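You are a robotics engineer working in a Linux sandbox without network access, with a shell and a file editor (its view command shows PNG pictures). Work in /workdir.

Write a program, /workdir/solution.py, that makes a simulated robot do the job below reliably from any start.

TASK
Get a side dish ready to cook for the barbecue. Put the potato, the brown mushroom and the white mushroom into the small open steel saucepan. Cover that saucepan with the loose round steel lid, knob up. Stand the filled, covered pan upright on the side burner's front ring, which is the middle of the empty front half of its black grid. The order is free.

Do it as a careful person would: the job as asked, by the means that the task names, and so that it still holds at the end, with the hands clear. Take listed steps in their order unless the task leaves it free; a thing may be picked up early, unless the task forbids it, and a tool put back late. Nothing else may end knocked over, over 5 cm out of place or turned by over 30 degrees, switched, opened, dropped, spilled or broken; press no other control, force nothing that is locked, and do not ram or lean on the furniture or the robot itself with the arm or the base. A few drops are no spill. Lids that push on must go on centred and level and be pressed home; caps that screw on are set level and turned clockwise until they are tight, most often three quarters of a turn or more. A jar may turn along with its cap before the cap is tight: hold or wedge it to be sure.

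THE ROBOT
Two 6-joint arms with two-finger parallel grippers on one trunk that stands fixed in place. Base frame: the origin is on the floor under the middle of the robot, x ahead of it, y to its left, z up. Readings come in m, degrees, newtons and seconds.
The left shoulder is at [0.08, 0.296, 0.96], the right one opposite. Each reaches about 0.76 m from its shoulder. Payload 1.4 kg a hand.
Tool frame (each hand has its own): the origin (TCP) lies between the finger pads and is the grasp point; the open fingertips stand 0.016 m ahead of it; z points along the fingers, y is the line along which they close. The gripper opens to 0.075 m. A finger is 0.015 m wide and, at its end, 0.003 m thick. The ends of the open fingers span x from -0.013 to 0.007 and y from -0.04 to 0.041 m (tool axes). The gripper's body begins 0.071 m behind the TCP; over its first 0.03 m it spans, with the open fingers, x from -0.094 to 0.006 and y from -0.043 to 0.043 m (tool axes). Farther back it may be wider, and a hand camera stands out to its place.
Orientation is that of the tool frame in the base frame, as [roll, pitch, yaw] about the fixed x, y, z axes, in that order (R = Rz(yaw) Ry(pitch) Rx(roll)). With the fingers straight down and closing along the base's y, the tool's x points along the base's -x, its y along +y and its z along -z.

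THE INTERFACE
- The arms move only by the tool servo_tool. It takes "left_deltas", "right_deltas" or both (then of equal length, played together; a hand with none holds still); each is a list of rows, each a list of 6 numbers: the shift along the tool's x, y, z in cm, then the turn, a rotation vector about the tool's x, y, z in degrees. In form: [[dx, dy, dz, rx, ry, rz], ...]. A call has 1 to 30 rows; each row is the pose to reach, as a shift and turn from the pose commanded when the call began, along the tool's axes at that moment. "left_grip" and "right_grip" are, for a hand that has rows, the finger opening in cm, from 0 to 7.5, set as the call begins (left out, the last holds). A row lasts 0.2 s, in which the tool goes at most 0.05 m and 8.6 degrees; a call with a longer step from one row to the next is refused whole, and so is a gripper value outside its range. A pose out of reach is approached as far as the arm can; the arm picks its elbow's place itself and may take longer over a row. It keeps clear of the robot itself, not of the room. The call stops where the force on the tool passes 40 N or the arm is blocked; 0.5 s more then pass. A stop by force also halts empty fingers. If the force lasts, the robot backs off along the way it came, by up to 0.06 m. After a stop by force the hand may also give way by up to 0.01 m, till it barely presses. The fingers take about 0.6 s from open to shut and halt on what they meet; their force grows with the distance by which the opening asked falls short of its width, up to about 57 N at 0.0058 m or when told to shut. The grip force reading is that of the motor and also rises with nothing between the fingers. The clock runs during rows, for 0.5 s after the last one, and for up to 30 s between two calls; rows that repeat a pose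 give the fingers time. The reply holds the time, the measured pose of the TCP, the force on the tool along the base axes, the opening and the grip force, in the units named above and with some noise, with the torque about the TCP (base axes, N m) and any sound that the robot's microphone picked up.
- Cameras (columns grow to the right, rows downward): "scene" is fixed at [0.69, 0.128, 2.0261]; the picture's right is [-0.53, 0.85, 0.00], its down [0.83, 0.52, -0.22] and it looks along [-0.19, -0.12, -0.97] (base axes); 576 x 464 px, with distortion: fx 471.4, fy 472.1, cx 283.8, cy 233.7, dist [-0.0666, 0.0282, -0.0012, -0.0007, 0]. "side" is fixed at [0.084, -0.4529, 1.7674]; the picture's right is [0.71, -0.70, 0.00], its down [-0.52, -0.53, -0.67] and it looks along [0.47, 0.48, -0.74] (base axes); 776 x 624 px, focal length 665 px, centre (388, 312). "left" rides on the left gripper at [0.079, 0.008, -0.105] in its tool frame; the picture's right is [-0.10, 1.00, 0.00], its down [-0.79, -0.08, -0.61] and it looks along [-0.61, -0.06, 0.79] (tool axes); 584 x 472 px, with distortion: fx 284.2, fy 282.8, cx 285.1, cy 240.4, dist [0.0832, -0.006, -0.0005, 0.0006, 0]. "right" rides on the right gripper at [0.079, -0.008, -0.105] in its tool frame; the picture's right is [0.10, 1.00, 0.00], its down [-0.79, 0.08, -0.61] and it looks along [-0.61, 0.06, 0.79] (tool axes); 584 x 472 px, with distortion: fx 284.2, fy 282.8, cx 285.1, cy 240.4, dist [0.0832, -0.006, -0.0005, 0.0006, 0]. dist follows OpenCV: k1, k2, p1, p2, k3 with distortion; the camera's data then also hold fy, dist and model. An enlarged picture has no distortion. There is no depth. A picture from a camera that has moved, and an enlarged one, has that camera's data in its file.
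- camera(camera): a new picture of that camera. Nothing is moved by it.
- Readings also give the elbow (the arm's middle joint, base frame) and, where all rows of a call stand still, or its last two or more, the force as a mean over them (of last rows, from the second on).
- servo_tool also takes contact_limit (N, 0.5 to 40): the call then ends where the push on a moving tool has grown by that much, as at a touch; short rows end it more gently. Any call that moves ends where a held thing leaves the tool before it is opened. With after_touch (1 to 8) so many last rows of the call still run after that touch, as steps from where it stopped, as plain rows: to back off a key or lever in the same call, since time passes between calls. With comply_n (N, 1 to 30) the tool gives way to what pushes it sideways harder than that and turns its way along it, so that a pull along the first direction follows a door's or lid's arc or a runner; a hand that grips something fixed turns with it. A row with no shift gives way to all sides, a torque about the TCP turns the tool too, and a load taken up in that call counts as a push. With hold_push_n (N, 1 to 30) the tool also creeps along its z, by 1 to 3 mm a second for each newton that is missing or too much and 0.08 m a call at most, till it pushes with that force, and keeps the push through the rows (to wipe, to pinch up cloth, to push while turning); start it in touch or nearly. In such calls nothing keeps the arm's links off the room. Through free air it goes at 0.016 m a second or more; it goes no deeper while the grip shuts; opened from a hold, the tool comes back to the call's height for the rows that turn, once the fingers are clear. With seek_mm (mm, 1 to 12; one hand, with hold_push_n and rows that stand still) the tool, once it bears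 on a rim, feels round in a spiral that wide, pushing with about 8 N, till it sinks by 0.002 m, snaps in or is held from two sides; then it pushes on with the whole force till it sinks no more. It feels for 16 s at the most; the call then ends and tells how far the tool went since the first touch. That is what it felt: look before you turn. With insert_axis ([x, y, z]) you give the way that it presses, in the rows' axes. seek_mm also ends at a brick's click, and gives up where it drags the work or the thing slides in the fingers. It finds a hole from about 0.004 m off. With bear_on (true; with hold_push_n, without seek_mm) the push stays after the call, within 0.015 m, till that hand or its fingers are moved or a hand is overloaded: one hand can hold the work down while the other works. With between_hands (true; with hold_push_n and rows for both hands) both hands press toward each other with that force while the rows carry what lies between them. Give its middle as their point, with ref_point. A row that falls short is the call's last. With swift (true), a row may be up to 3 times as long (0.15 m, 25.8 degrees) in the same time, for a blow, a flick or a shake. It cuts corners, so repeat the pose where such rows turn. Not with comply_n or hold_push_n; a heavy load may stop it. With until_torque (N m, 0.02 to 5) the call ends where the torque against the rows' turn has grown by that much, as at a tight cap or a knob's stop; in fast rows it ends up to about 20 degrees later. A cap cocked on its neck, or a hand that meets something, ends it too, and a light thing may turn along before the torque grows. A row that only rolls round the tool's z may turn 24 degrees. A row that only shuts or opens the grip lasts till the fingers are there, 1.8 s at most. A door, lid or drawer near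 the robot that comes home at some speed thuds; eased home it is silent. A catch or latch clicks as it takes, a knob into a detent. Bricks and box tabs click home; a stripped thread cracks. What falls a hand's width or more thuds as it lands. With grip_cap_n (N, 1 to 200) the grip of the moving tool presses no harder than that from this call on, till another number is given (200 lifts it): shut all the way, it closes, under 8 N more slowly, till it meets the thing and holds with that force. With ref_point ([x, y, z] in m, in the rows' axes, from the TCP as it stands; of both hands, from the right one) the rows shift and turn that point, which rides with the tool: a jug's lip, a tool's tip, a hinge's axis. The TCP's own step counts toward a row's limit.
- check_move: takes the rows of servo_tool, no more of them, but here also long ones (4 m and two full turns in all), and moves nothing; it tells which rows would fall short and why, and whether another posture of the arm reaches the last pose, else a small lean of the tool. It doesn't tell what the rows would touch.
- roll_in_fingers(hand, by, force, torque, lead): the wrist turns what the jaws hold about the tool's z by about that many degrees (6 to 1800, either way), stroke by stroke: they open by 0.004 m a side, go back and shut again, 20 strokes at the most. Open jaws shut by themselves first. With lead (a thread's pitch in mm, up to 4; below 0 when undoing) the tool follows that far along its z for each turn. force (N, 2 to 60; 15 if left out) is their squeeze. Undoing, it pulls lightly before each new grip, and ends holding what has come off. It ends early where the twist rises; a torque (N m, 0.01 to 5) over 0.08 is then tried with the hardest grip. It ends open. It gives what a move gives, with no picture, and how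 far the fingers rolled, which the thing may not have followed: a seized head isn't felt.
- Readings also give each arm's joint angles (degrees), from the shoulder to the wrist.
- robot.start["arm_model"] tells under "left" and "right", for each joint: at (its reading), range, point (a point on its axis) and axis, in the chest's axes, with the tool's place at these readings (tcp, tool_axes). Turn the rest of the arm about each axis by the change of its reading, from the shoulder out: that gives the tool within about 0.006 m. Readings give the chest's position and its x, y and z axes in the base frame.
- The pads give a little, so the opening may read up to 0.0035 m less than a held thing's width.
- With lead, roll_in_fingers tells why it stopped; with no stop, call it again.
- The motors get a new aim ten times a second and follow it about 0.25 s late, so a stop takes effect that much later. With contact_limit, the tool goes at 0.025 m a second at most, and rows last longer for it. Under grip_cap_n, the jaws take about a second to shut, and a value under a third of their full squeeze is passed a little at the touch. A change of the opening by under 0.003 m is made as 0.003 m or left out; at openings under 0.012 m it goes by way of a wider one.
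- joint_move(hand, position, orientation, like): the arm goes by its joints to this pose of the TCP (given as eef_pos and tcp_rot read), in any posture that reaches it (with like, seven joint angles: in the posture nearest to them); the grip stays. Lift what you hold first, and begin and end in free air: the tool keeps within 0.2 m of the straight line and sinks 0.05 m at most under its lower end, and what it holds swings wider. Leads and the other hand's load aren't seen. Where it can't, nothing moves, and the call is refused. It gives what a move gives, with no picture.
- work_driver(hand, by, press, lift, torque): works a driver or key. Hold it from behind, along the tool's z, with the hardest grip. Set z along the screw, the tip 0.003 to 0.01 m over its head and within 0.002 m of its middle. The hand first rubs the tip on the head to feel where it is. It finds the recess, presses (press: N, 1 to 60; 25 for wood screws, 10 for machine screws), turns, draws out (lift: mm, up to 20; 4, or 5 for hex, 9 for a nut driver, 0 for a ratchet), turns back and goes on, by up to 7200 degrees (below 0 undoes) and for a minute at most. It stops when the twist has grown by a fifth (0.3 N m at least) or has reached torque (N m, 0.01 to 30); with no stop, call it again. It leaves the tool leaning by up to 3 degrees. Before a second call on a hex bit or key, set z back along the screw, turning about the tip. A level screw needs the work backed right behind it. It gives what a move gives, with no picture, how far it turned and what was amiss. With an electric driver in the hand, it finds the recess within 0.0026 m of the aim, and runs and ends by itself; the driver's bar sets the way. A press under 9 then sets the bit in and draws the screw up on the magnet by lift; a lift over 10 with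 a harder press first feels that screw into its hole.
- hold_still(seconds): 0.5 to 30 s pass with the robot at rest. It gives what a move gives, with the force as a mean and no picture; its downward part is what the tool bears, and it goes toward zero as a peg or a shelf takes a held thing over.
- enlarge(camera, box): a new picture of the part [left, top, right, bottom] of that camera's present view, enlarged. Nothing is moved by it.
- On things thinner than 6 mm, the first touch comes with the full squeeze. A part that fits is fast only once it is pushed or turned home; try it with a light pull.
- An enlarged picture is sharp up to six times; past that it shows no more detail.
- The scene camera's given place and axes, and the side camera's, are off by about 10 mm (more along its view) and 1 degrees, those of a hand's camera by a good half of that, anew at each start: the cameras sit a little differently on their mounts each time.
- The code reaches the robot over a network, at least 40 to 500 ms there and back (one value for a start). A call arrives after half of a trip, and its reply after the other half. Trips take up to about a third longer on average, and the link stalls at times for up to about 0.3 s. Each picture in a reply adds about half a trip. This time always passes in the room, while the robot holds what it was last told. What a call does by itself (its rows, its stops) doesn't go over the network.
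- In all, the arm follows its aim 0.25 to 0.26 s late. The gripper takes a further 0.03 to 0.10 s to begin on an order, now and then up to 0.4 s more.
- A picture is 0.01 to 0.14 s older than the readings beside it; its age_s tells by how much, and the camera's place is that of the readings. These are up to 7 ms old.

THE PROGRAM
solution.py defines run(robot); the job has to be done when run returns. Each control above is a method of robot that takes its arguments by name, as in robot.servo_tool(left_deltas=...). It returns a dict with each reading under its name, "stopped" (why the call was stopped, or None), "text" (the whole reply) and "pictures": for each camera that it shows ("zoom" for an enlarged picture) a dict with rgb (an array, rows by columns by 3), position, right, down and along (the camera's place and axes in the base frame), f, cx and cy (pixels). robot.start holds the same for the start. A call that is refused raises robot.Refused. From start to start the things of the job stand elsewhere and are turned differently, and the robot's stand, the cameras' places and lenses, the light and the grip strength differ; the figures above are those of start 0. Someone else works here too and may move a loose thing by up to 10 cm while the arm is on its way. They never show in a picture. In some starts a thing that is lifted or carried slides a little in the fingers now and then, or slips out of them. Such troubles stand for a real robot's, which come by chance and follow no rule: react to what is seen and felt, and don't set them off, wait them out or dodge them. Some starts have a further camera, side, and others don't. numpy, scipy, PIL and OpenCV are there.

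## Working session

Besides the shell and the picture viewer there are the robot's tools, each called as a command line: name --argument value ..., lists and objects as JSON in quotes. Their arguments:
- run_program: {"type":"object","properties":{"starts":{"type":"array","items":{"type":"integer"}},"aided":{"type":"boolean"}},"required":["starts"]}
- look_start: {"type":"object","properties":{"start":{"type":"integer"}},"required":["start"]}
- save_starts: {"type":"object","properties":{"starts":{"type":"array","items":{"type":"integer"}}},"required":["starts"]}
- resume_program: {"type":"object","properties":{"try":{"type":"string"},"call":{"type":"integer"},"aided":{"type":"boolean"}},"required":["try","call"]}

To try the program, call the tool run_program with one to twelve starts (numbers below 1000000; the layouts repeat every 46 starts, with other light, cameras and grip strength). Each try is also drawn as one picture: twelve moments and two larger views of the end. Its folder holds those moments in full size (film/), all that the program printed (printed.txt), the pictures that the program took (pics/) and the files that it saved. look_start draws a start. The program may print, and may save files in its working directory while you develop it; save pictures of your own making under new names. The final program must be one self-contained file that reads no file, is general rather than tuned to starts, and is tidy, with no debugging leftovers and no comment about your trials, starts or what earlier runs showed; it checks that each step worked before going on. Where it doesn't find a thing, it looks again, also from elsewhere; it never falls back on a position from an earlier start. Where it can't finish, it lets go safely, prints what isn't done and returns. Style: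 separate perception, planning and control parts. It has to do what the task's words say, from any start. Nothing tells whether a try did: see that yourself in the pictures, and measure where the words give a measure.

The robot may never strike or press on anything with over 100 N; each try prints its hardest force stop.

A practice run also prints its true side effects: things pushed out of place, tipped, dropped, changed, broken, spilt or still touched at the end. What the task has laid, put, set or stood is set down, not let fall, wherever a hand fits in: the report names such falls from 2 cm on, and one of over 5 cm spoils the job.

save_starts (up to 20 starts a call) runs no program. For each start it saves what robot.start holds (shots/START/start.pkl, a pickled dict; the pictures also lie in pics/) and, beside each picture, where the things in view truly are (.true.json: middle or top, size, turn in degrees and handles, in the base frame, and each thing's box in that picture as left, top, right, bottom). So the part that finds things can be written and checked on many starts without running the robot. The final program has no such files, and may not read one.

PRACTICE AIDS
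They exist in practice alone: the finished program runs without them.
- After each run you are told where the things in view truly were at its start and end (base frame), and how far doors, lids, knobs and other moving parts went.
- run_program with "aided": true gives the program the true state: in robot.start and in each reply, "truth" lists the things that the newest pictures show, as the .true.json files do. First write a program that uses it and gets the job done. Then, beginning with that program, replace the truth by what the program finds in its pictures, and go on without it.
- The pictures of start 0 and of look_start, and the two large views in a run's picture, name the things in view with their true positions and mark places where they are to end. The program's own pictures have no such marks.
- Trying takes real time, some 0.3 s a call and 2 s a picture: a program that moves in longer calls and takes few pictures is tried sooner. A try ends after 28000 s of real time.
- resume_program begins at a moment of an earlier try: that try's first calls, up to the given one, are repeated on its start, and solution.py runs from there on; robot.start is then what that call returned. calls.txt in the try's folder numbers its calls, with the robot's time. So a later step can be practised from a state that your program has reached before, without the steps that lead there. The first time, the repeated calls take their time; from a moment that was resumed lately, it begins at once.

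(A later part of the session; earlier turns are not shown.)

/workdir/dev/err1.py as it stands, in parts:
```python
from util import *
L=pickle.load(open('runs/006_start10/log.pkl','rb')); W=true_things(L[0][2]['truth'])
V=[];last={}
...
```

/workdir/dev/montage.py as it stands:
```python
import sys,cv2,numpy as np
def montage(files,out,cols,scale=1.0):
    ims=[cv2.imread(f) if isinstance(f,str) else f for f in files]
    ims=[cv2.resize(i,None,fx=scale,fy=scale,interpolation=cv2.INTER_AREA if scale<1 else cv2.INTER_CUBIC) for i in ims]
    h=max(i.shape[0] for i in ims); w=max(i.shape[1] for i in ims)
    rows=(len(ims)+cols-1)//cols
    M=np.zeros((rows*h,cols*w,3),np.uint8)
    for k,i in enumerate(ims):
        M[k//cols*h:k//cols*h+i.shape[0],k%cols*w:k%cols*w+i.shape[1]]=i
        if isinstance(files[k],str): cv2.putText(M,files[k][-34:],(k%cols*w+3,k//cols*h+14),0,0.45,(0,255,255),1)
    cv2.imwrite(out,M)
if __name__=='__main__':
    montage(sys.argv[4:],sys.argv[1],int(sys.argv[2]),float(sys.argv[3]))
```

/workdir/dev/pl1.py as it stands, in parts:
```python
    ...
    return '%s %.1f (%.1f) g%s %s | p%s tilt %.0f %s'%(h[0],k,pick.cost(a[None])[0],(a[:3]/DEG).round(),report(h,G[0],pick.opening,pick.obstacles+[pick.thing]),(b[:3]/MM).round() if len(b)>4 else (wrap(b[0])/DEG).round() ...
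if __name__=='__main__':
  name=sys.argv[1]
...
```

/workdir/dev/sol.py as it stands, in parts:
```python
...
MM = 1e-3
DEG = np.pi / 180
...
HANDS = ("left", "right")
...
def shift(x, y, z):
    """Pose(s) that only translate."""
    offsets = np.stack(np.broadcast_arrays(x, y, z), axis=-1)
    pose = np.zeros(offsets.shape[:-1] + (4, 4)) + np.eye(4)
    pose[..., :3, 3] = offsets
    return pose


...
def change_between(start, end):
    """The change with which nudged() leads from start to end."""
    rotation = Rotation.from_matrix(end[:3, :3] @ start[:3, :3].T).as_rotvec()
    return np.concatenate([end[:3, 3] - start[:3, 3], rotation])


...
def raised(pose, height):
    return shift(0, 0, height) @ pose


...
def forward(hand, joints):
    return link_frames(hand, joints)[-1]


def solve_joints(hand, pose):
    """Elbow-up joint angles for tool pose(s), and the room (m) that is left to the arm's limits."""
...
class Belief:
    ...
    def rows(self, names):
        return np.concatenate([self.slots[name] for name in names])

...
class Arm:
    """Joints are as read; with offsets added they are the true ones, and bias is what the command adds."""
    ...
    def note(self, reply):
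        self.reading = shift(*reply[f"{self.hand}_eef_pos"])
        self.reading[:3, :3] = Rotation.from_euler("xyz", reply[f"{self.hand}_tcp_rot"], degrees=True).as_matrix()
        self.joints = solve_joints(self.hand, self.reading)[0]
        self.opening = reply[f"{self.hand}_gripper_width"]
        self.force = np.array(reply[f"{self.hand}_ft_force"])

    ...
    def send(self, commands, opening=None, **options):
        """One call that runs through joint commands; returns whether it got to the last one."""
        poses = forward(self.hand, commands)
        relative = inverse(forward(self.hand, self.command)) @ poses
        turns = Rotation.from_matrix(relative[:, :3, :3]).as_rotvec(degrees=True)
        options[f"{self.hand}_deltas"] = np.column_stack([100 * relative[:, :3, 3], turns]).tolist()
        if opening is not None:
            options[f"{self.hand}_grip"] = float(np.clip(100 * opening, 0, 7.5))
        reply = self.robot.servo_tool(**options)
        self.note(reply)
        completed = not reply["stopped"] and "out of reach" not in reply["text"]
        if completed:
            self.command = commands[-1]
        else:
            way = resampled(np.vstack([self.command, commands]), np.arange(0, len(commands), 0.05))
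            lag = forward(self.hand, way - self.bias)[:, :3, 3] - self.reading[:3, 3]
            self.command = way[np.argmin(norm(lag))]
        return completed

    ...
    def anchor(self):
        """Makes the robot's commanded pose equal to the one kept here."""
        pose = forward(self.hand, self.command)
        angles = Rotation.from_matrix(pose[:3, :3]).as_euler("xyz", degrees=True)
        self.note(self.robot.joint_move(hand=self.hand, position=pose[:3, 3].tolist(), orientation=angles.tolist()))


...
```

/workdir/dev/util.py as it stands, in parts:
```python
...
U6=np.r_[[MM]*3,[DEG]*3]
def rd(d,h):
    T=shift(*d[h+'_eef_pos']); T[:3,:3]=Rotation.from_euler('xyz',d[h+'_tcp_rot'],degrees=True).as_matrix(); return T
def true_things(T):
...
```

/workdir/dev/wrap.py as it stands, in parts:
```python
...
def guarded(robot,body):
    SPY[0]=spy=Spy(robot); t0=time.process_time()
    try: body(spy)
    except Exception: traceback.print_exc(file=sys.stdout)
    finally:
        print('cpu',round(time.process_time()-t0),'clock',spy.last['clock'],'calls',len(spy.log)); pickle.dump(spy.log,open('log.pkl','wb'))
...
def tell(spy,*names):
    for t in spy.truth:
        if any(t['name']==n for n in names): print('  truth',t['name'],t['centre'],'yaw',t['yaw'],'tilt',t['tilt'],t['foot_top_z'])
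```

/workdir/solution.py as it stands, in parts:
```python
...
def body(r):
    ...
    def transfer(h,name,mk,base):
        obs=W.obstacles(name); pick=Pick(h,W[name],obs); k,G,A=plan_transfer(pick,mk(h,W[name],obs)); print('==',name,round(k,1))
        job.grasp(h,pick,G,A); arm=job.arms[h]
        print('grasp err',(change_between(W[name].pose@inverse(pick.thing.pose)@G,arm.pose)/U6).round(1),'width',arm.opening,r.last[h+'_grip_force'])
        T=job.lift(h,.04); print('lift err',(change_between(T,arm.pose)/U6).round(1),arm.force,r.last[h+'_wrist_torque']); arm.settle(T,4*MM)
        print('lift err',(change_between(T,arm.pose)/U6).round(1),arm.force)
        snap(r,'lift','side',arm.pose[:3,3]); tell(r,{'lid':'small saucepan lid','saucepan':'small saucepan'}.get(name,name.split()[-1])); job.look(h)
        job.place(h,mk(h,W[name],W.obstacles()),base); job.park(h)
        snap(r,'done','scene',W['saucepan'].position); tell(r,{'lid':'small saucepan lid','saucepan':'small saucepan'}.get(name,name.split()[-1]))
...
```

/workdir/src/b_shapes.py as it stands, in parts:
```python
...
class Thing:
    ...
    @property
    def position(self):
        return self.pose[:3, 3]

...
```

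run_program --starts '[0]' --aided true

```text
start 0: the program ran to its end; ended at 195 s after 101 calls; force stops 0; side effects: mushroom on the floor; saucepan is still touched; picture: runs/008_start0/film.png
truly, at the start (base frame, m): mushroom middle [0.488, 0.047, 0.942], turned -45.0 degrees; small saucepan middle [0.441, -0.084, 0.986], turned -167.0 degrees; mushroom middle [0.566, 0.065, 0.942], turned -45.0 degrees; potato middle [0.557, -0.204, 0.946], turned -45.0 degrees; small saucepan lid middle [0.663, -0.38, 0.939], turned -9.0 degrees; front ring top [0.528, 0.297, 0.948], turned -77.0 degrees; side burner igniter button middle [0.355, 0.283, 0.828], slid to -0.0 (shut 0.0, open 0.005); rear ring knob middle [0.355, 0.219, 0.766], turned to 0.0 degrees (shut 0.0, open 180.0); front ring knob middle [0.327, 0.34, 0.761], turned to 0.0 degrees (shut 0.0, open 180.0); side burner drip tray middle [0.533, 0.309, 0.65], slid to 0.0 (shut 0.0, open 0.36); pan support middle [0.696, 0.346, 0.911], turned -77.0 degrees
truly, at the end (base frame, m): mushroom middle [0.252, -0.055, 0.021], turned 102.0 degrees; small saucepan middle [0.467, 0.023, 1.006], turned -162.0 degrees; mushroom middle [0.611, 0.114, 0.943], turned 24.0 degrees; potato middle [0.566, 0.057, 0.956], turned 50.0 degrees; small saucepan lid middle [0.565, 0.051, 1.033], turned -26.0 degrees; front ring top [0.528, 0.297, 0.948], turned -77.0 degrees; rear ring knob middle [0.355, 0.219, 0.766], turned to 0.0 degrees (shut 0.0, open 180.0); pan support middle [0.696, 0.346, 0.911], turned -77.0 degrees; front ring knob middle [0.327, 0.34, 0.761], turned to 0.0 degrees (shut 0.0, open 180.0)
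truly, parts that move: side burner igniter button slides from 0 (shut) to 5 (open) mm: -0 at the start, -0 to -0 on the way, -0 at the end; rear ring knob turns from 0 (shut) to 180 (open) degrees: 0 at the start, 0 to 0 on the way, 0 at the end; front ring knob turns from 0 (shut) to 180 (open) degrees: 0 at the start, 0 to 0 on the way, 0 at the end; side burner drip tray slides from 0 (shut) to 360 (open) mm: 0 at the start, 0 to 0 on the way, 0 at the end
 0.6
  truth potato [0.547, -0.057, 0.95] yaw 45.0 tilt 0 [0.924, 0.977]
== lid 0.6
way 0.6
look 46 l56/72 d l [12  8  0] 
look 49 l44/72 d l [-5  2  0] 
look 52 l22/72 d l [-6  0  0] 
look 54 l0/69 d l [0 0 0] 
grasp err [ 1.6 -0.8  2.6 -0.5 -0.4  0.2] width 0.0269 56.9
lift err [ -3.4   1.1 -32.7   1.    4.2  -0.2] [-2.2 -0.4 -6.5] [-0.04, -0.13, 0.04]
lift err [-0.2 -0.1 -0.7 -0.   0.4 -0.1] [-2.8  2.1 -3.5]
  truth small saucepan lid [0.661, -0.371, 0.977] yaw -9.0 tilt 1 [0.957, 0.997]
look 60 l54/62 d s [0 0 0] held [-1  1  0  1 -5 -3]
placement 0.6
way 0.8
look 63 s92/31 l52/62 d s [-6 -7  3] held [ 0  0  0 -3  0 -1]
look 68 s82/41 l39/62 d s [ 0 -1  2] held [0 0 0 0 0 0]
look 71 s54/65 l46/62 d s [ 0 -2  0] held [0 0 0 0 0 0]
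look 76 s54/71 l52/62 d s [-2 -2  1] held [0 0 0 0 0 0]
way 0.6
  truth small saucepan lid [0.528, -0.067, 1.026] yaw -39.0 tilt 0 [1.006, 1.045]
== saucepan 0.1
way 0.6
look 83 s45/77 d b [ 9 -4  4] 
look 85 s47/76 d b [0 0 0] 
look 88 s45/61 d s [0 1 0] 
look 93 s41/50 d s [-1  1  0] 
grasp err [-0.4 -3.8  3.8  0.4 -0.9 -0.9] width 0.0153 57.3
lift err [  1.    1.2 -36.8   3.9   3.1   0.2] [ 1.  -0.6 -6.3] [-0.26, -0.37, -0.06]
STOP 98 stopped in row 7 (left hand): the arm was blocked; the commanded pose is now the measured 
lift err [ -3.2   4.2 -32.3   4.    5.3   0.5] [-1.1  0.6 -0.8]
  truth small saucepan [0.443, -0.081, 0.993] yaw -164.0 tilt 3 [0.919, 1.067]
look 100 s39/39 d b [0 0 0] held [-2 -1  0 -3  1  1]
placement 0.0
way 1.5
STOP 101 stopped in row 17 (left hand): the arm was blocked; the commanded pose is now the measured
SOUND 101 heard thud
Traceback (most recent call last):
  File "/workdir/dev/wrap.py", line 41, in guarded
    try: body(spy)
         ~~~~^^^^^
  File "solution.py", line 21, in body
    transfer('left','saucepan',lambda h,t,o:OnSpot(h,t,o,carry(W['side burner'].pose,Burner.FRONT_RING[None])[0]),'side burner')
    ~~~~~~~~^^^^^^^^^^^^^^^^^^^^^^^^^^^^^^^^^^^^^^^^^^^^^^^^^^^^^^^^^^^^^^^^^^^^^^^^^^^^^^^^^^^^^^^^^^^^^^^^^^^^^^^^^^^^^^^^^^^^
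  File "solution.py", line 15, in transfer
    job.place(h,mk(h,W[name],W.obstacles()),base); job.park(h)
    ~~~~~~~~~^^^^^^^^^^^^^^^^^^^^^^^^^^^^^^^^^^^^
  File "/workdir/dev/sol.py", line 1137, in place
    self.travel(hand, entry, 0.1)
    ~~~~~~~~~~~^^^^^^^^^^^^^^^^^^
  File "/workdir/dev/sol.py", line 1097, in travel
    raise Trouble(f"the {hand} arm was stopped on its way")
sol.Trouble: the left arm was stopped on its way
cpu 50 clock 194.6 calls 102
```

```bash
cd /workdir && head -24 runs/008_start0/printed.txt; cd runs/008_start0; python3 ../../dev/montage.py /tmp/m1.png 4 .6 snap*.jpg look_046.jpg look_052.jpg look_054.jpg look_060.jpg look_076.jpg look_093.jpg look_100.jpg
```

```text
mount 0.847011399813071
mount 0.9546742349855
== potato 1.2
way 0.6
look 9 s58/16 l81/33 p64/48 d p [ 12 -13   5] 
look 13 s57/16 l86/35 p68/48 d p [1 0 0] 
look 16 s41/13 l87/21 p62/48 d p [-1  0 -1] 
look 19 l77/20 p54/45 d p [-1  0  0] 
grasp err [ 0.7  0.5 -4.5 -0.2  0.4  0.1] width 0.0639 21.2
lift err [ -2.5  -0.7 -16.9  -0.6   2.5  -0. ] [-9.7 -1.3 -6.1] [0.03, -0.05, -0.04]
lift err [-0.6 -0.7 -1.6 -0.2  0.4  0.3] [-10.5  -1.4  -7.9]
  truth potato [0.554, -0.207, 0.986] yaw -44.0 tilt 4 [0.956, 1.015]
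look 24 s47/12 l80/8 p65/37 d s [-1 -1  1] held [-1 -1  0  0 -2 -3]
placement 1.6
way 0.6
look 27 s53/41 G59/110 p66/38 b3/14 d s [ 7 -1  2] held [0 0 0 1 0 0]
look 31 s52/41 G61/111 p63/39 b2/14 d s [0 1 0] held [0 0 0 0 0 0]
look 34 s39/40 G54/65 p64/33 d s [-1  0  0] held [0 0 0 0 0 0]
look 39 s24/23 G34/47 p5/16 d s [ 0 -2  0] held [0 0 0 0 0 0]
way 0.6
  truth potato [0.547, -0.057, 0.95] yaw 45.0 tilt 0 [0.924, 0.977]
== lid 0.6
way 0.6
look 46 l56/72 d l [12  8  0] 
```

View /tmp/m1.png

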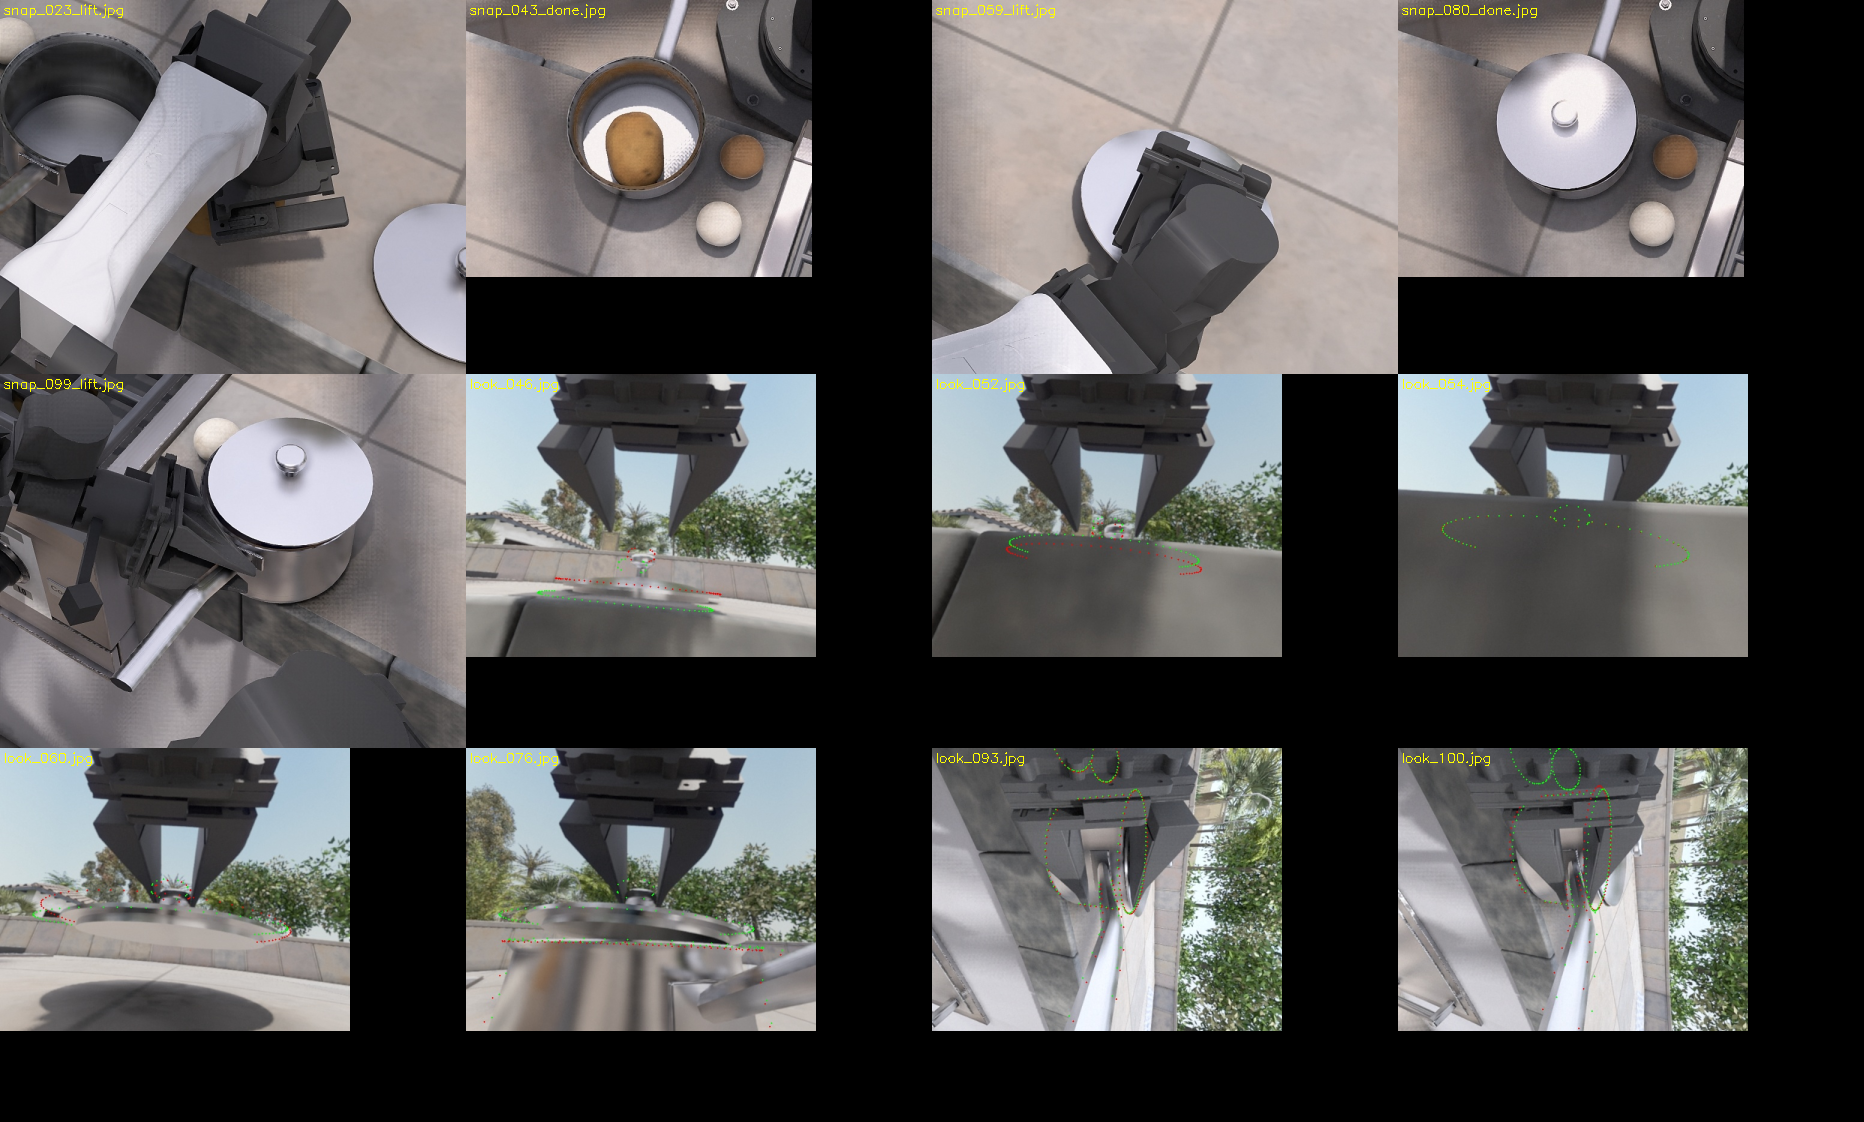

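```bash
cd /workdir && cat > dev/trace.py <<'E'
from util import *
L=pickle.load(open(sys.argv[1]+'/log.pkl','rb')); a,b=int(sys.argv[2]),int(sys.argv[3])
cmd={h:rd(L[0][2],h) for h in HANDS}
for i,(n,k,o) in enumerate(L):
    for h in HANDS:
        if n=='joint_move' and k['hand']==h: cmd[h]=rd({h+'_eef_pos':k['position'],h+'_tcp_rot':k['orientation']},h)
        if n=='servo_tool' and h+'_deltas' in k:
            r=np.array(k[h+'_deltas'][-1]); D=shift(*r[:3]/100); D[:3,:3]=Rotation.from_rotvec(r[3:],degrees=True).as_matrix(); cmd[h]=cmd[h]@D
            if a<=i<=b: print(i,h[0],o['clock'],len(k[h+'_deltas']),'pos',(rd(o,h)[:3,3]/MM).round(),'err',(change_between(cmd[h],rd(o,h))/U6).round(1),'dq',((solve_joints(h,rd(o,h))[0]-solve_joints(h,cmd[h])[0])/DEG).round(1),'F',o[h+'_ft_force'],o[h+'_wrist_torque'],o[h+'_gripper_width'],(o['stopped'] or '')[:40])
            if o['stopped']: cmd[h]=rd(o,h)
E
python3 dev/trace.py runs/008_start0 20 26;python3 dev/trace.py runs/008_start0 55 78; python3 dev/trace.py runs/008_start0 93 101; python3 - <<'E'
import pickle
L=pickle.load(open('/workdir/runs/008_start0/log.pkl','rb'))
print(L[98][2]['text'][-500:])
E
```

```text
20 r 40.3 2 pos [ 553. -207.  942.] err [ 0.8  1.6  1.5  0.1 -0.3  0.2] dq [ 0.1  0.  -0.3 -0.   0.1  0. ] F [-4.0, -1.3, -0.2] [0.02, -0.08, -0.02] 0.0639 
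21 r 42.1 6 pos [ 551. -208.  965.] err [ -3.6   0.5 -11.1  -0.5   1.9  -0.3] dq [ 0.2  0.9  0.7  0.4 -0.3  0.4] F [-9.7, -1.3, -6.1] [0.03, -0.05, -0.04] 0.0639 
22 r 43.7 5 pos [ 553. -208.  980.] err [-3.4 -0.  -9.6 -0.6  1.8  0.1] dq [ 0.2  0.8  0.4  0.6 -0.3 -0. ] F [-10.5, -1.4, -7.9] [0.02, -0.09, -0.01] 0.0639 
25 r 51.4 17 pos [ 557. -156. 1042.] err [ -2.7  -3.2 -16.6  -0.8   2.8  -0.4] dq [-0.2  1.2  0.7  1.  -0.2  0.1] F [-3.4, -1.1, -6.2] [0.0, -0.05, -0.09] 0.0639 
26 r 55.3 17 pos [ 538.  -65. 1036.] err [ -2.9  -3.9 -15.2  -1.    2.8  -0.7] dq [-0.3  1.2  0.1  1.6 -0.   0.5] F [9.6, 2.7, 3.7] [-0.04, 0.13, -0.01] 0.0639 
55 r 108.1 2 pos [ 659. -373.  942.] err [-0.3 -2.2  6.2 -0.5 -0.7  0.1] dq [-0.2 -0.6 -0.   0.1  0.2 -0.5] F [-5.5, 0.6, 0.9] [-0.02, -0.13, -0.01] 0.0269 
56 r 110.1 7 pos [ 655. -372.  950.] err [ -6.4  -0.1 -29.    0.9   4.   -0.3] dq [-0.1  1.7  0.9  1.4 -0.2 -0. ] F [-2.2, -0.4, -6.5] [-0.04, -0.13, 0.04] 0.0269 
57 r 112.3 8 pos [ 658. -372.  974.] err [ -6.1   0.1 -31.2   1.    4.8  -0.3] dq [-0.1  1.7  0.7  2.6 -0.2 -0.1] F [-3.4, 1.0, -4.6] [-0.02, 0.0, 0.0] 0.0269 
58 r 113.5 3 pos [ 659. -373.  981.] err [ -5.5  -0.3 -30.4   0.9   4.9  -0.4] dq [-0.   1.6  0.4  3.  -0.4 -0.2] F [-2.8, 2.1, -3.5] [-0.01, -0.01, -0.04] 0.0269 
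61 r 121.4 17 pos [ 630. -205. 1055.] err [ -3.   -2.2 -29.6  -1.1   4.3   0.3] dq [-0.3  1.5  1.   1.8  0.5 -0.3] F [-6.4, -1.5, -5.5] [0.0, -0.07, 0.05] 0.0269 
62 r 125.4 17 pos [ 528.  -64. 1085.] err [-1.  -1.5 -4.3 -0.9  1.2  0.9] dq [-0.3 -0.1  0.2  0.8  1.  -0.7] F [-0.4, -0.8, -0.2] [-0.03, 0.06, 0.06] 0.0269 
64 r 128.0 5 pos [ 527.  -70. 1083.] err [ -3.4  -1.3 -11.   -1.1   2.2   1. ] dq [-0.1 -0.   0.9  1.3  1.2 -0.2] F [-3.8, -6.3, -5.1] [0.01, 0.0, 0.08] 0.0269 
65 r 129.4 4 pos [ 528.  -72. 1074.] err [-3.3 -1.  -9.1 -1.2  1.8  0.6] dq [ 0.   0.1  0.6  1.3  0.6 -0.1] F [-2.6, -3.8, -3.7] [-0.01, 0.05, 0.05] 0.0269 
66 r 130.3 2 pos [ 527.  -72. 1072.] err [-3.7 -0.9 -7.7 -1.1  1.7  0.6] dq [ 0.1  0.   0.6  1.3  0.6 -0.2] F [-4.2, -4.5, -2.7] [-0.09, 0.04, -0.01] 0.0269 
67 r 131.3 2 pos [ 528.  -73. 1072.] err [-3.4 -1.5 -5.9 -1.   1.6  0.4] dq [ 0.  -0.   0.3  1.5  0.4 -0.1] F [-1.0, -0.6, 0.5] [-0.04, 0.01, -0.01] 0.0269 
69 r 134.1 5 pos [ 528.  -74. 1053.] err [-4.4 -0.8 -5.7 -1.1  1.7  0.6] dq [ 0.1 -0.1  0.3  1.7  0.5 -0.2] F [0.3, 0.9, 1.0] [-0.12, 0.08, -0.04] 0.0269 
70 r 135.0 2 pos [ 528.  -74. 1051.] err [-4.6 -0.3 -6.1 -1.   1.6  0.6] dq [ 0.2 -0.1  0.5  1.3  0.5 -0.2] F [-0.6, 0.9, -0.2] [-0.08, 0.03, -0.05] 0.0269 
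72 r 137.9 5 pos [ 530.  -74. 1040.] err [-3.1  1.5 -0.5 -0.5  0.7  0.4] dq [ 0.3 -0.1 -0.3  1.3  0.1  0.1] F [-1.4, -0.3, 0.6] [-0.15, 0.04, -0.06] 0.0269 
73 r 139.1 3 pos [ 531.  -73. 1039.] err [-1.8  4.   3.1  0.  -0.2  0.5] dq [ 0.5 -0.2 -0.4  0.2 -0.1 -0.1] F [4.3, 7.0, 4.3] [-0.13, 0.09, -0.03] 0.0269 
74 r 140.2 3 pos [ 531.  -73. 1039.] err [-0.5  6.3  6.6  0.5 -1.1  0.5] dq [ 0.7 -0.2 -0.4 -0.7 -0.3 -0.3] F [0.3, 4.0, 2.5] [-0.1, -0.04, -0.12] 0.0269 
75 r 141.4 3 pos [ 531.  -73. 1039.] err [ 1.   8.5 10.1  1.  -2.1  0.7] dq [ 0.8 -0.4 -0.3 -2.1 -0.4 -0.6] F [1.9, 6.5, 5.6] [-0.16, 0.02, -0.06] 0.0269 
77 r 143.5 2 pos [ 532.  -76. 1036.] err [ 1.7  5.5  7.3  1.2 -1.4  0.6] dq [ 0.3 -0.3 -0.2 -1.4  0.2 -0.1] F [1.1, 2.7, 1.3] [-0.02, -0.09, -0.04] 0.0377 
78 r 145.4 7 pos [ 531.  -76. 1063.] err [-0.6  1.1 -8.3 -0.3  0.8  0.2] dq [ 0.1  0.4  0.7 -0.2  0.2  0.2] F [-0.1, -0.7, -2.9] [0.02, -0.01, 0.01] 0.0377 
94 l 178.5 2 pos [ 433.  -99. 1018.] err [-0.4 -1.3 11.4 -0.3 -2.3 -0.6] dq [-0.  -0.8 -0.5 -0.5 -0.3  1.3] F [-0.4, -0.4, 1.5] [0.21, -0.14, -0.13] 0.0153 
95 l 180.5 7 pos [ 434.  -98. 1022.] err [  1.2   2.6 -27.9   3.2   1.7   0.5] dq [0.1 1.7 1.  0.8 0.7 1.3] F [1.0, -0.6, -6.3] [-0.26, -0.37, -0.06] 0.0153 
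96 l 182.9 9 pos [ 432.  -97. 1026.] err [  2.    3.1 -52.5   6.4   5.1   0.9] dq [0.1 2.7 1.1 4.5 1.2 1.5] F [3.7, -3.2, -8.4] [-0.15, -0.2, -0.15] 0.0153 
97 l 185.1 8 pos [ 432.  -96. 1032.] err [  4.    3.8 -73.    8.6   9.2   1.5] dq [0.2 3.2 1.5 8.  1.4 0.7] F [4.4, -3.1, -6.7] [-0.02, 0.1, 0.03] 0.0151 
98 l 187.5 7 pos [ 430.  -95. 1026.] err [   4.8    4.4 -100.    12.    13.5    1.9] dq [ 0.2  3.8  2.1 12.2  1.8  0.6] F [-1.1, 0.6, -0.8] [-0.07, -0.24, 0.02] 0.0153 stopped in row 7 (left hand): the arm wa
101 l 194.6 17 pos [ 459.    8. 1036.] err [-11.9  -2.  -91.1   5.8  16.6  -1.5] dq [-0.3  3.6  2.6 10.7 -1.7 -2.1] F [-1.3, -0.4, -2.1] [-0.03, -0.15, 0.17] 0.0153 stopped in row 17 (left hand): the arm w

right_ft_force: [0.5, -0.1, -0.3]
right_wrist_torque: [-0.01, -0.01, -0.01]
right_gripper_width: 0.0377
right_grip_force: 0.2
right_joint angles: [-12.4, -24.9, 0.0, 85.4, 71.4, 90.6, -4.4]
right_elbow: [-0.0289, -0.2799, 1.199]
left joints allow a turn about the tool's z of: [230.0, 0.0]
chest position: [0.0, 0.0001, 0.96]
chest axes: [[1.0, 0.0, 0.0], [0.0, 1.0, 0.0], [0.0, 0.0, 1.0]]
stops so far: 1
stopped in row 7 (left hand): the arm was blocked; the commanded pose is now the measured one
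```

```bash
cd /workdir && sed -n 92,100p runs/008_start0/calls.txt | cut -c1-150; cat > solution.py <<'E'
import sys; sys.path.insert(0,'/workdir/dev')
from wrap import *
def body(r):
    h='left'; arm=Arm(r,h); arm.offsets=np.zeros(6)
    arm.command=arm.joints-np.array([0,-.8,-.5,-.5,-.3,1.3])*DEG
    P0=arm.pose; q0=arm.joints
    def show(tag): print(tag,r.last['clock'],'moved',(change_between(P0,arm.pose)/U6).round(1),'err',(change_between(forward(h,arm.command),arm.pose)/U6).round(1),'dq',((arm.joints-arm.command)/DEG).round(1),arm.force,r.last['left_wrist_torque'],arm.opening)
    def go(q,n=8,hold=0,**k):
        s=(1-np.cos(np.pi*np.arange(1,n+1)/n))/2; rows=arm.command+s[:,None]*(q-arm.command); rows=np.vstack([rows]+[rows[-1:]]*hold)
        ok=arm.send(rows,**k)
        if not ok: show('was'); arm.command=arm.joints
        return ok
    full=np.array([0,3.8,2.1,12.2,1.8,.6])*DEG
    up=solve_joints(h,raised(P0,.03))[0]
    for f in (.6,.7,.8,.85,.9,.95,1,1.1):
        ok=go(up-f*full,10,6); show(f)
        if not ok: break
    r.camera(camera='side'); tell(r,'small saucepan')
    ok=go(up-1.2*full,10,20); show('big'); 
    ok=go(up-1.2*full,4,20,swift=True); show('swift')
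    ok=go(up-1.2*full,10,20,comply_n=30); show('comply')
    r.camera(camera='side'); tell(r,'small saucepan')
def run(robot): guarded(robot,body)
E
```

```text
92 176.0 s servo_tool
93 176.1 s camera
94 178.5 s servo_tool
95 180.5 s servo_tool
96 182.9 s servo_tool
97 185.1 s servo_tool
98 187.5 s servo_tool
99 187.6 s enlarge
100 187.7 s camera
```

resume_program --try "008_start0" --call 94 --aided true

```text
start 0: the program ran to its end; ended at 203 s after 6 calls; force stops 0; side effects: saucepan is still touched; picture: runs/009_start0/film.png
truly, at the start (base frame, m): mushroom middle [0.488, 0.047, 0.942], turned -45.0 degrees; small saucepan middle [0.441, -0.084, 0.986], turned -167.0 degrees; mushroom middle [0.566, 0.065, 0.942], turned -45.0 degrees; potato middle [0.557, -0.204, 0.946], turned -45.0 degrees; small saucepan lid middle [0.663, -0.38, 0.939], turned -9.0 degrees; front ring top [0.528, 0.297, 0.948], turned -77.0 degrees; side burner igniter button middle [0.355, 0.283, 0.828], slid to -0.0 (shut 0.0, open 0.005); rear ring knob middle [0.355, 0.219, 0.766], turned to 0.0 degrees (shut 0.0, open 180.0); front ring knob middle [0.327, 0.34, 0.761], turned to 0.0 degrees (shut 0.0, open 180.0); side burner drip tray middle [0.533, 0.309, 0.65], slid to 0.0 (shut 0.0, open 0.36); pan support middle [0.696, 0.346, 0.911], turned -77.0 degrees
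truly, at the end (base frame, m): mushroom middle [0.488, 0.047, 0.942], turned -45.0 degrees; small saucepan middle [0.432, -0.084, 0.996], turned -166.0 degrees; mushroom middle [0.566, 0.065, 0.942], turned -45.0 degrees; potato middle [0.532, -0.051, 0.956], turned 34.0 degrees; small saucepan lid middle [0.531, -0.063, 1.03], turned -30.0 degrees; front ring top [0.528, 0.297, 0.948], turned -77.0 degrees; rear ring knob middle [0.355, 0.219, 0.766], turned to 0.0 degrees (shut 0.0, open 180.0); side burner igniter button middle [0.355, 0.283, 0.828], slid to -0.0 (shut 0.0, open 0.005)
truly, parts that move: side burner igniter button slides from 0 (shut) to 5 (open) mm: -0 at the start, -0 to -0 on the way, -0 at the end; rear ring knob turns from 0 (shut) to 180 (open) degrees: 0 at the start, 0 to 0 on the way, 0 at the end; front ring knob turns from 0 (shut) to 180 (open) degrees: 0 at the start, 0 to 0 on the way, 0 at the end; side burner drip tray slides from 0 (shut) to 360 (open) mm: 0 at the start, 0 to 0 on the way, 0 at the end
STOP 1 stopped in row 16 (left hand): the arm was blocked; the commanded pose is now the measured
was 182.8 moved [-1.9  2.5  2.6  2.7  2.6  0.1] err [-2.6  2.4  0.   3.4  1.8 -0.2] dq [ 0.  -2.3 -1.2  7.4  0.1  1.6] [-1.6 -0.3 -0.7] [-0.1, -0.23, 0.18] 0.0153
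0.6 182.8 moved [-1.9  2.5  2.6  2.7  2.6  0.1] err [0. 0. 0. 0. 0. 0.] dq [0. 0. 0. 0. 0. 0.] [-1.6 -0.3 -0.7] [-0.1, -0.23, 0.18] 0.0153
  truth small saucepan [0.445, -0.083, 0.988] yaw -164.0 tilt 1 [0.92, 1.056]
STOP 3 stopped in row 30 (left hand): the arm was blocked; the commanded pose is now the measured
was 190.0 moved [-8.   2.4 10.2  0.7  5.3 -1. ] err [-6.5  0.6  0.4 -1.1  3.6 -1. ] dq [ 0.  -0.9  0.4  2.  -1.8 -2.9] [-1.9  1.3 -0.5] [0.12, 0.02, 0.12] 0.0155
big 190.0 moved [-8.   2.4 10.2  0.7  5.3 -1. ] err [0. 0. 0. 0. 0. 0.] dq [0. 0. 0. 0. 0. 0.] [-1.9  1.3 -0.5] [0.12, 0.02, 0.12] 0.0155
STOP 4 stopped in row 24 (left hand): the arm was blocked; the commanded pose is now the measured
was 195.8 moved [-10.7   2.8  11.    0.5   5.   -1.3] err [-2.7  0.4  0.8 -0.3 -0.2 -0.2] dq [-0.1 -0.3  0.7 -0.7 -0.1 -0. ] [-2.9  1.2 -1.8] [0.03, 0.14, 0.08] 0.0155
swift 195.8 moved [-10.7   2.8  11.    0.5   5.   -1.3] err [0. 0. 0. 0. 0. 0.] dq [0. 0. 0. 0. 0. 0.] [-2.9  1.2 -1.8] [0.03, 0.14, 0.08] 0.0155
STOP 5 stopped in row 30 (left hand): the arm was blocked; the commanded pose is now the measured
was 202.9 moved [-12.9   2.7  12.2   0.1   5.   -1.4] err [-2.3  0.   0.2 -0.2  0.1 -0.1] dq [-0.2 -0.3  0.5 -0.3  0.  -0.3] [-2.6  1.4 -3.3] [0.07, 0.24, 0.11] 0.0155
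comply 202.9 moved [-12.9   2.7  12.2   0.1   5.   -1.4] err [0. 0. 0. 0. 0. 0.] dq [0. 0. 0. 0. 0. 0.] [-2.6  1.4 -3.3] [0.07, 0.24, 0.11] 0.0155
  truth small saucepan [0.432, -0.084, 0.996] yaw -166.0 tilt 4 [0.918, 1.073]
cpu 0 clock 202.9 calls 7
```

```bash
cd /workdir && cat > dev/stiff.py <<'E'
from util import *
def jac(h,q):
    T=forward(h,q); return np.stack([change_between(T,forward(h,q+1e-5*e))/1e-5 for e in np.eye(6)],1)
def data(run):
    L=pickle.load(open(run+'/log.pkl','rb')); cmd={h:None for h in HANDS}; out=[]
    for i,(n,k,o) in enumerate(L):
        for h in HANDS:
            if n=='joint_move' and k['hand']==h: cmd[h]=rd({h+'_eef_pos':k['position'],h+'_tcp_rot':k['orientation']},h)
            if n=='servo_tool' and h+'_deltas' in k and cmd[h] is not None:
                r=np.array(k[h+'_deltas'][-1]); D=shift(*r[:3]/100); D[:3,:3]=Rotation.from_rotvec(r[3:],degrees=True).as_matrix(); prev=cmd[h]; cmd[h]=cmd[h]@D
                if o['stopped']: cmd[h]=None; continue
                q=solve_joints(h,rd(o,h))[0]; qc=solve_joints(h,cmd[h])[0]
                out.append((i,h,q,q-qc,jac(h,q).T@np.r_[o[h+'_ft_force'],o[h+'_wrist_torque']],qc-solve_joints(h,prev)[0]))
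    return out
if __name__=='__main__':
    D=data(sys.argv[1]); dq=np.array([d[3] for d in D]); t=np.array([d[4] for d in D])
    for j in range(6):
        k=(dq[:,j]@t[:,j])/(dq[:,j]@dq[:,j]); print(j,'k',round(k,1),'corr',np.corrcoef(dq[:,j],t[:,j])[0,1].round(2),'res',(t[:,j]-k*dq[:,j]).std().round(2))
    for d in D:
        if d[0] in (21,22,25,26,56,57,58,61,62,64,65,69,95,96,97): print(d[0],(d[3]/DEG).round(1),d[4].round(2),(d[5]/DEG).round(1))
E
python3 dev/stiff.py runs/008_start0
```

```text
0 k 103.0 corr 0.62 res 0.52
1 k 75.1 corr 0.77 res 0.98
2 k 122.6 corr 0.63 res 1.27
3 k 18.2 corr 0.35 res 1.03
4 k 2.4 corr 0.07 res 0.24
5 k 5.0 corr 0.25 res 0.15
21 [ 0.2  0.9  0.7  0.4 -0.3  0.4] [ 0.21  2.82  3.32  2.55  0.   -0.29] [-0.1 -2.2 -3.7  2.2  0.3 -0.4]
22 [ 0.2  0.8  0.4  0.6 -0.3 -0. ] [ 0.26  3.5   3.86  2.83 -0.02 -0.36] [-0.  -1.3 -0.4 -0.3  0.1  0. ]
25 [-0.2  1.2  0.7  1.  -0.2  0.1] [-0.15  2.74  2.53  1.39 -0.1   0.01] [  7.  -11.3   8.2 -15.2   4.9 -36.3]
26 [-0.3  1.2  0.1  1.6 -0.   0.5] [-0.98 -1.02 -2.7  -2.38 -0.29 -0.23] [ 11.   -4.6  12.6 -13.6   6.2 -35.2]
56 [-0.1  1.7  0.9  1.4 -0.2 -0. ] [-0.36  3.63  3.08  1.36 -0.15 -0.07] [-0.  -3.3 -4.8  7.9  0.1 -0.4]
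57 [-0.1  1.7  0.7  2.6 -0.2 -0.1] [0.35 2.61 2.72 1.32 0.13 0.07] [-0.1 -1.9 -0.3 -1.2  0.3 -0. ]
58 [-0.   1.6  0.4  3.  -0.4 -0.2] [1.01 1.95 2.16 1.06 0.3  0.13] [-0.1 -0.4  0.2 -1.1  0.1  0.1]
61 [-0.3  1.5  1.   1.8  0.5 -0.3] [-0.2   2.37  3.4   1.92 -0.09 -0.07] [ 25.9  -9.6  -7.   20.6 -38.7  15.3]
62 [-0.3 -0.1  0.2  0.8  1.  -0.7] [-0.22  0.06  0.25  0.2  -0.05 -0.1 ] [ 26.7  -2.6  -0.3  12.6 -37.3  19.8]
64 [-0.1 -0.   0.9  1.3  1.2 -0.2] [-1.99  1.63  2.85  1.67 -0.58 -0.33] [ 0.2  1.8 -3.6  3.9 -4.1  2.3]
65 [ 0.   0.1  0.6  1.3  0.6 -0.1] [-1.13  1.34  2.05  1.16 -0.28 -0.23] [ 0.1  1.3 -0.2  0.8 -1.1  0.1]
69 [ 0.1 -0.1  0.3  1.7  0.5 -0.2] [ 0.31 -0.27 -0.37 -0.11  0.01 -0.08] [-0.2  0.1  4.4 -4.5 -0.1  0. ]
95 [0.1 1.7 1.  0.8 0.7 1.3] [0.11 2.9  2.07 0.89 0.19 0.37] [-0.1 -5.  -4.6  9.4 -0.5  1.1]
96 [0.1 2.7 1.1 4.5 1.2 1.5] [0.13 4.43 2.52 1.35 0.37 0.36] [-0.1 -2.1 -0.5 -1.5 -0.4 -0.9]
97 [0.2 3.2 1.5 8.  1.4 0.7] [0.62 3.92 2.04 1.28 0.59 0.08] [ 0.  -1.2 -0.2 -3.3 -0.5 -0.4]
```

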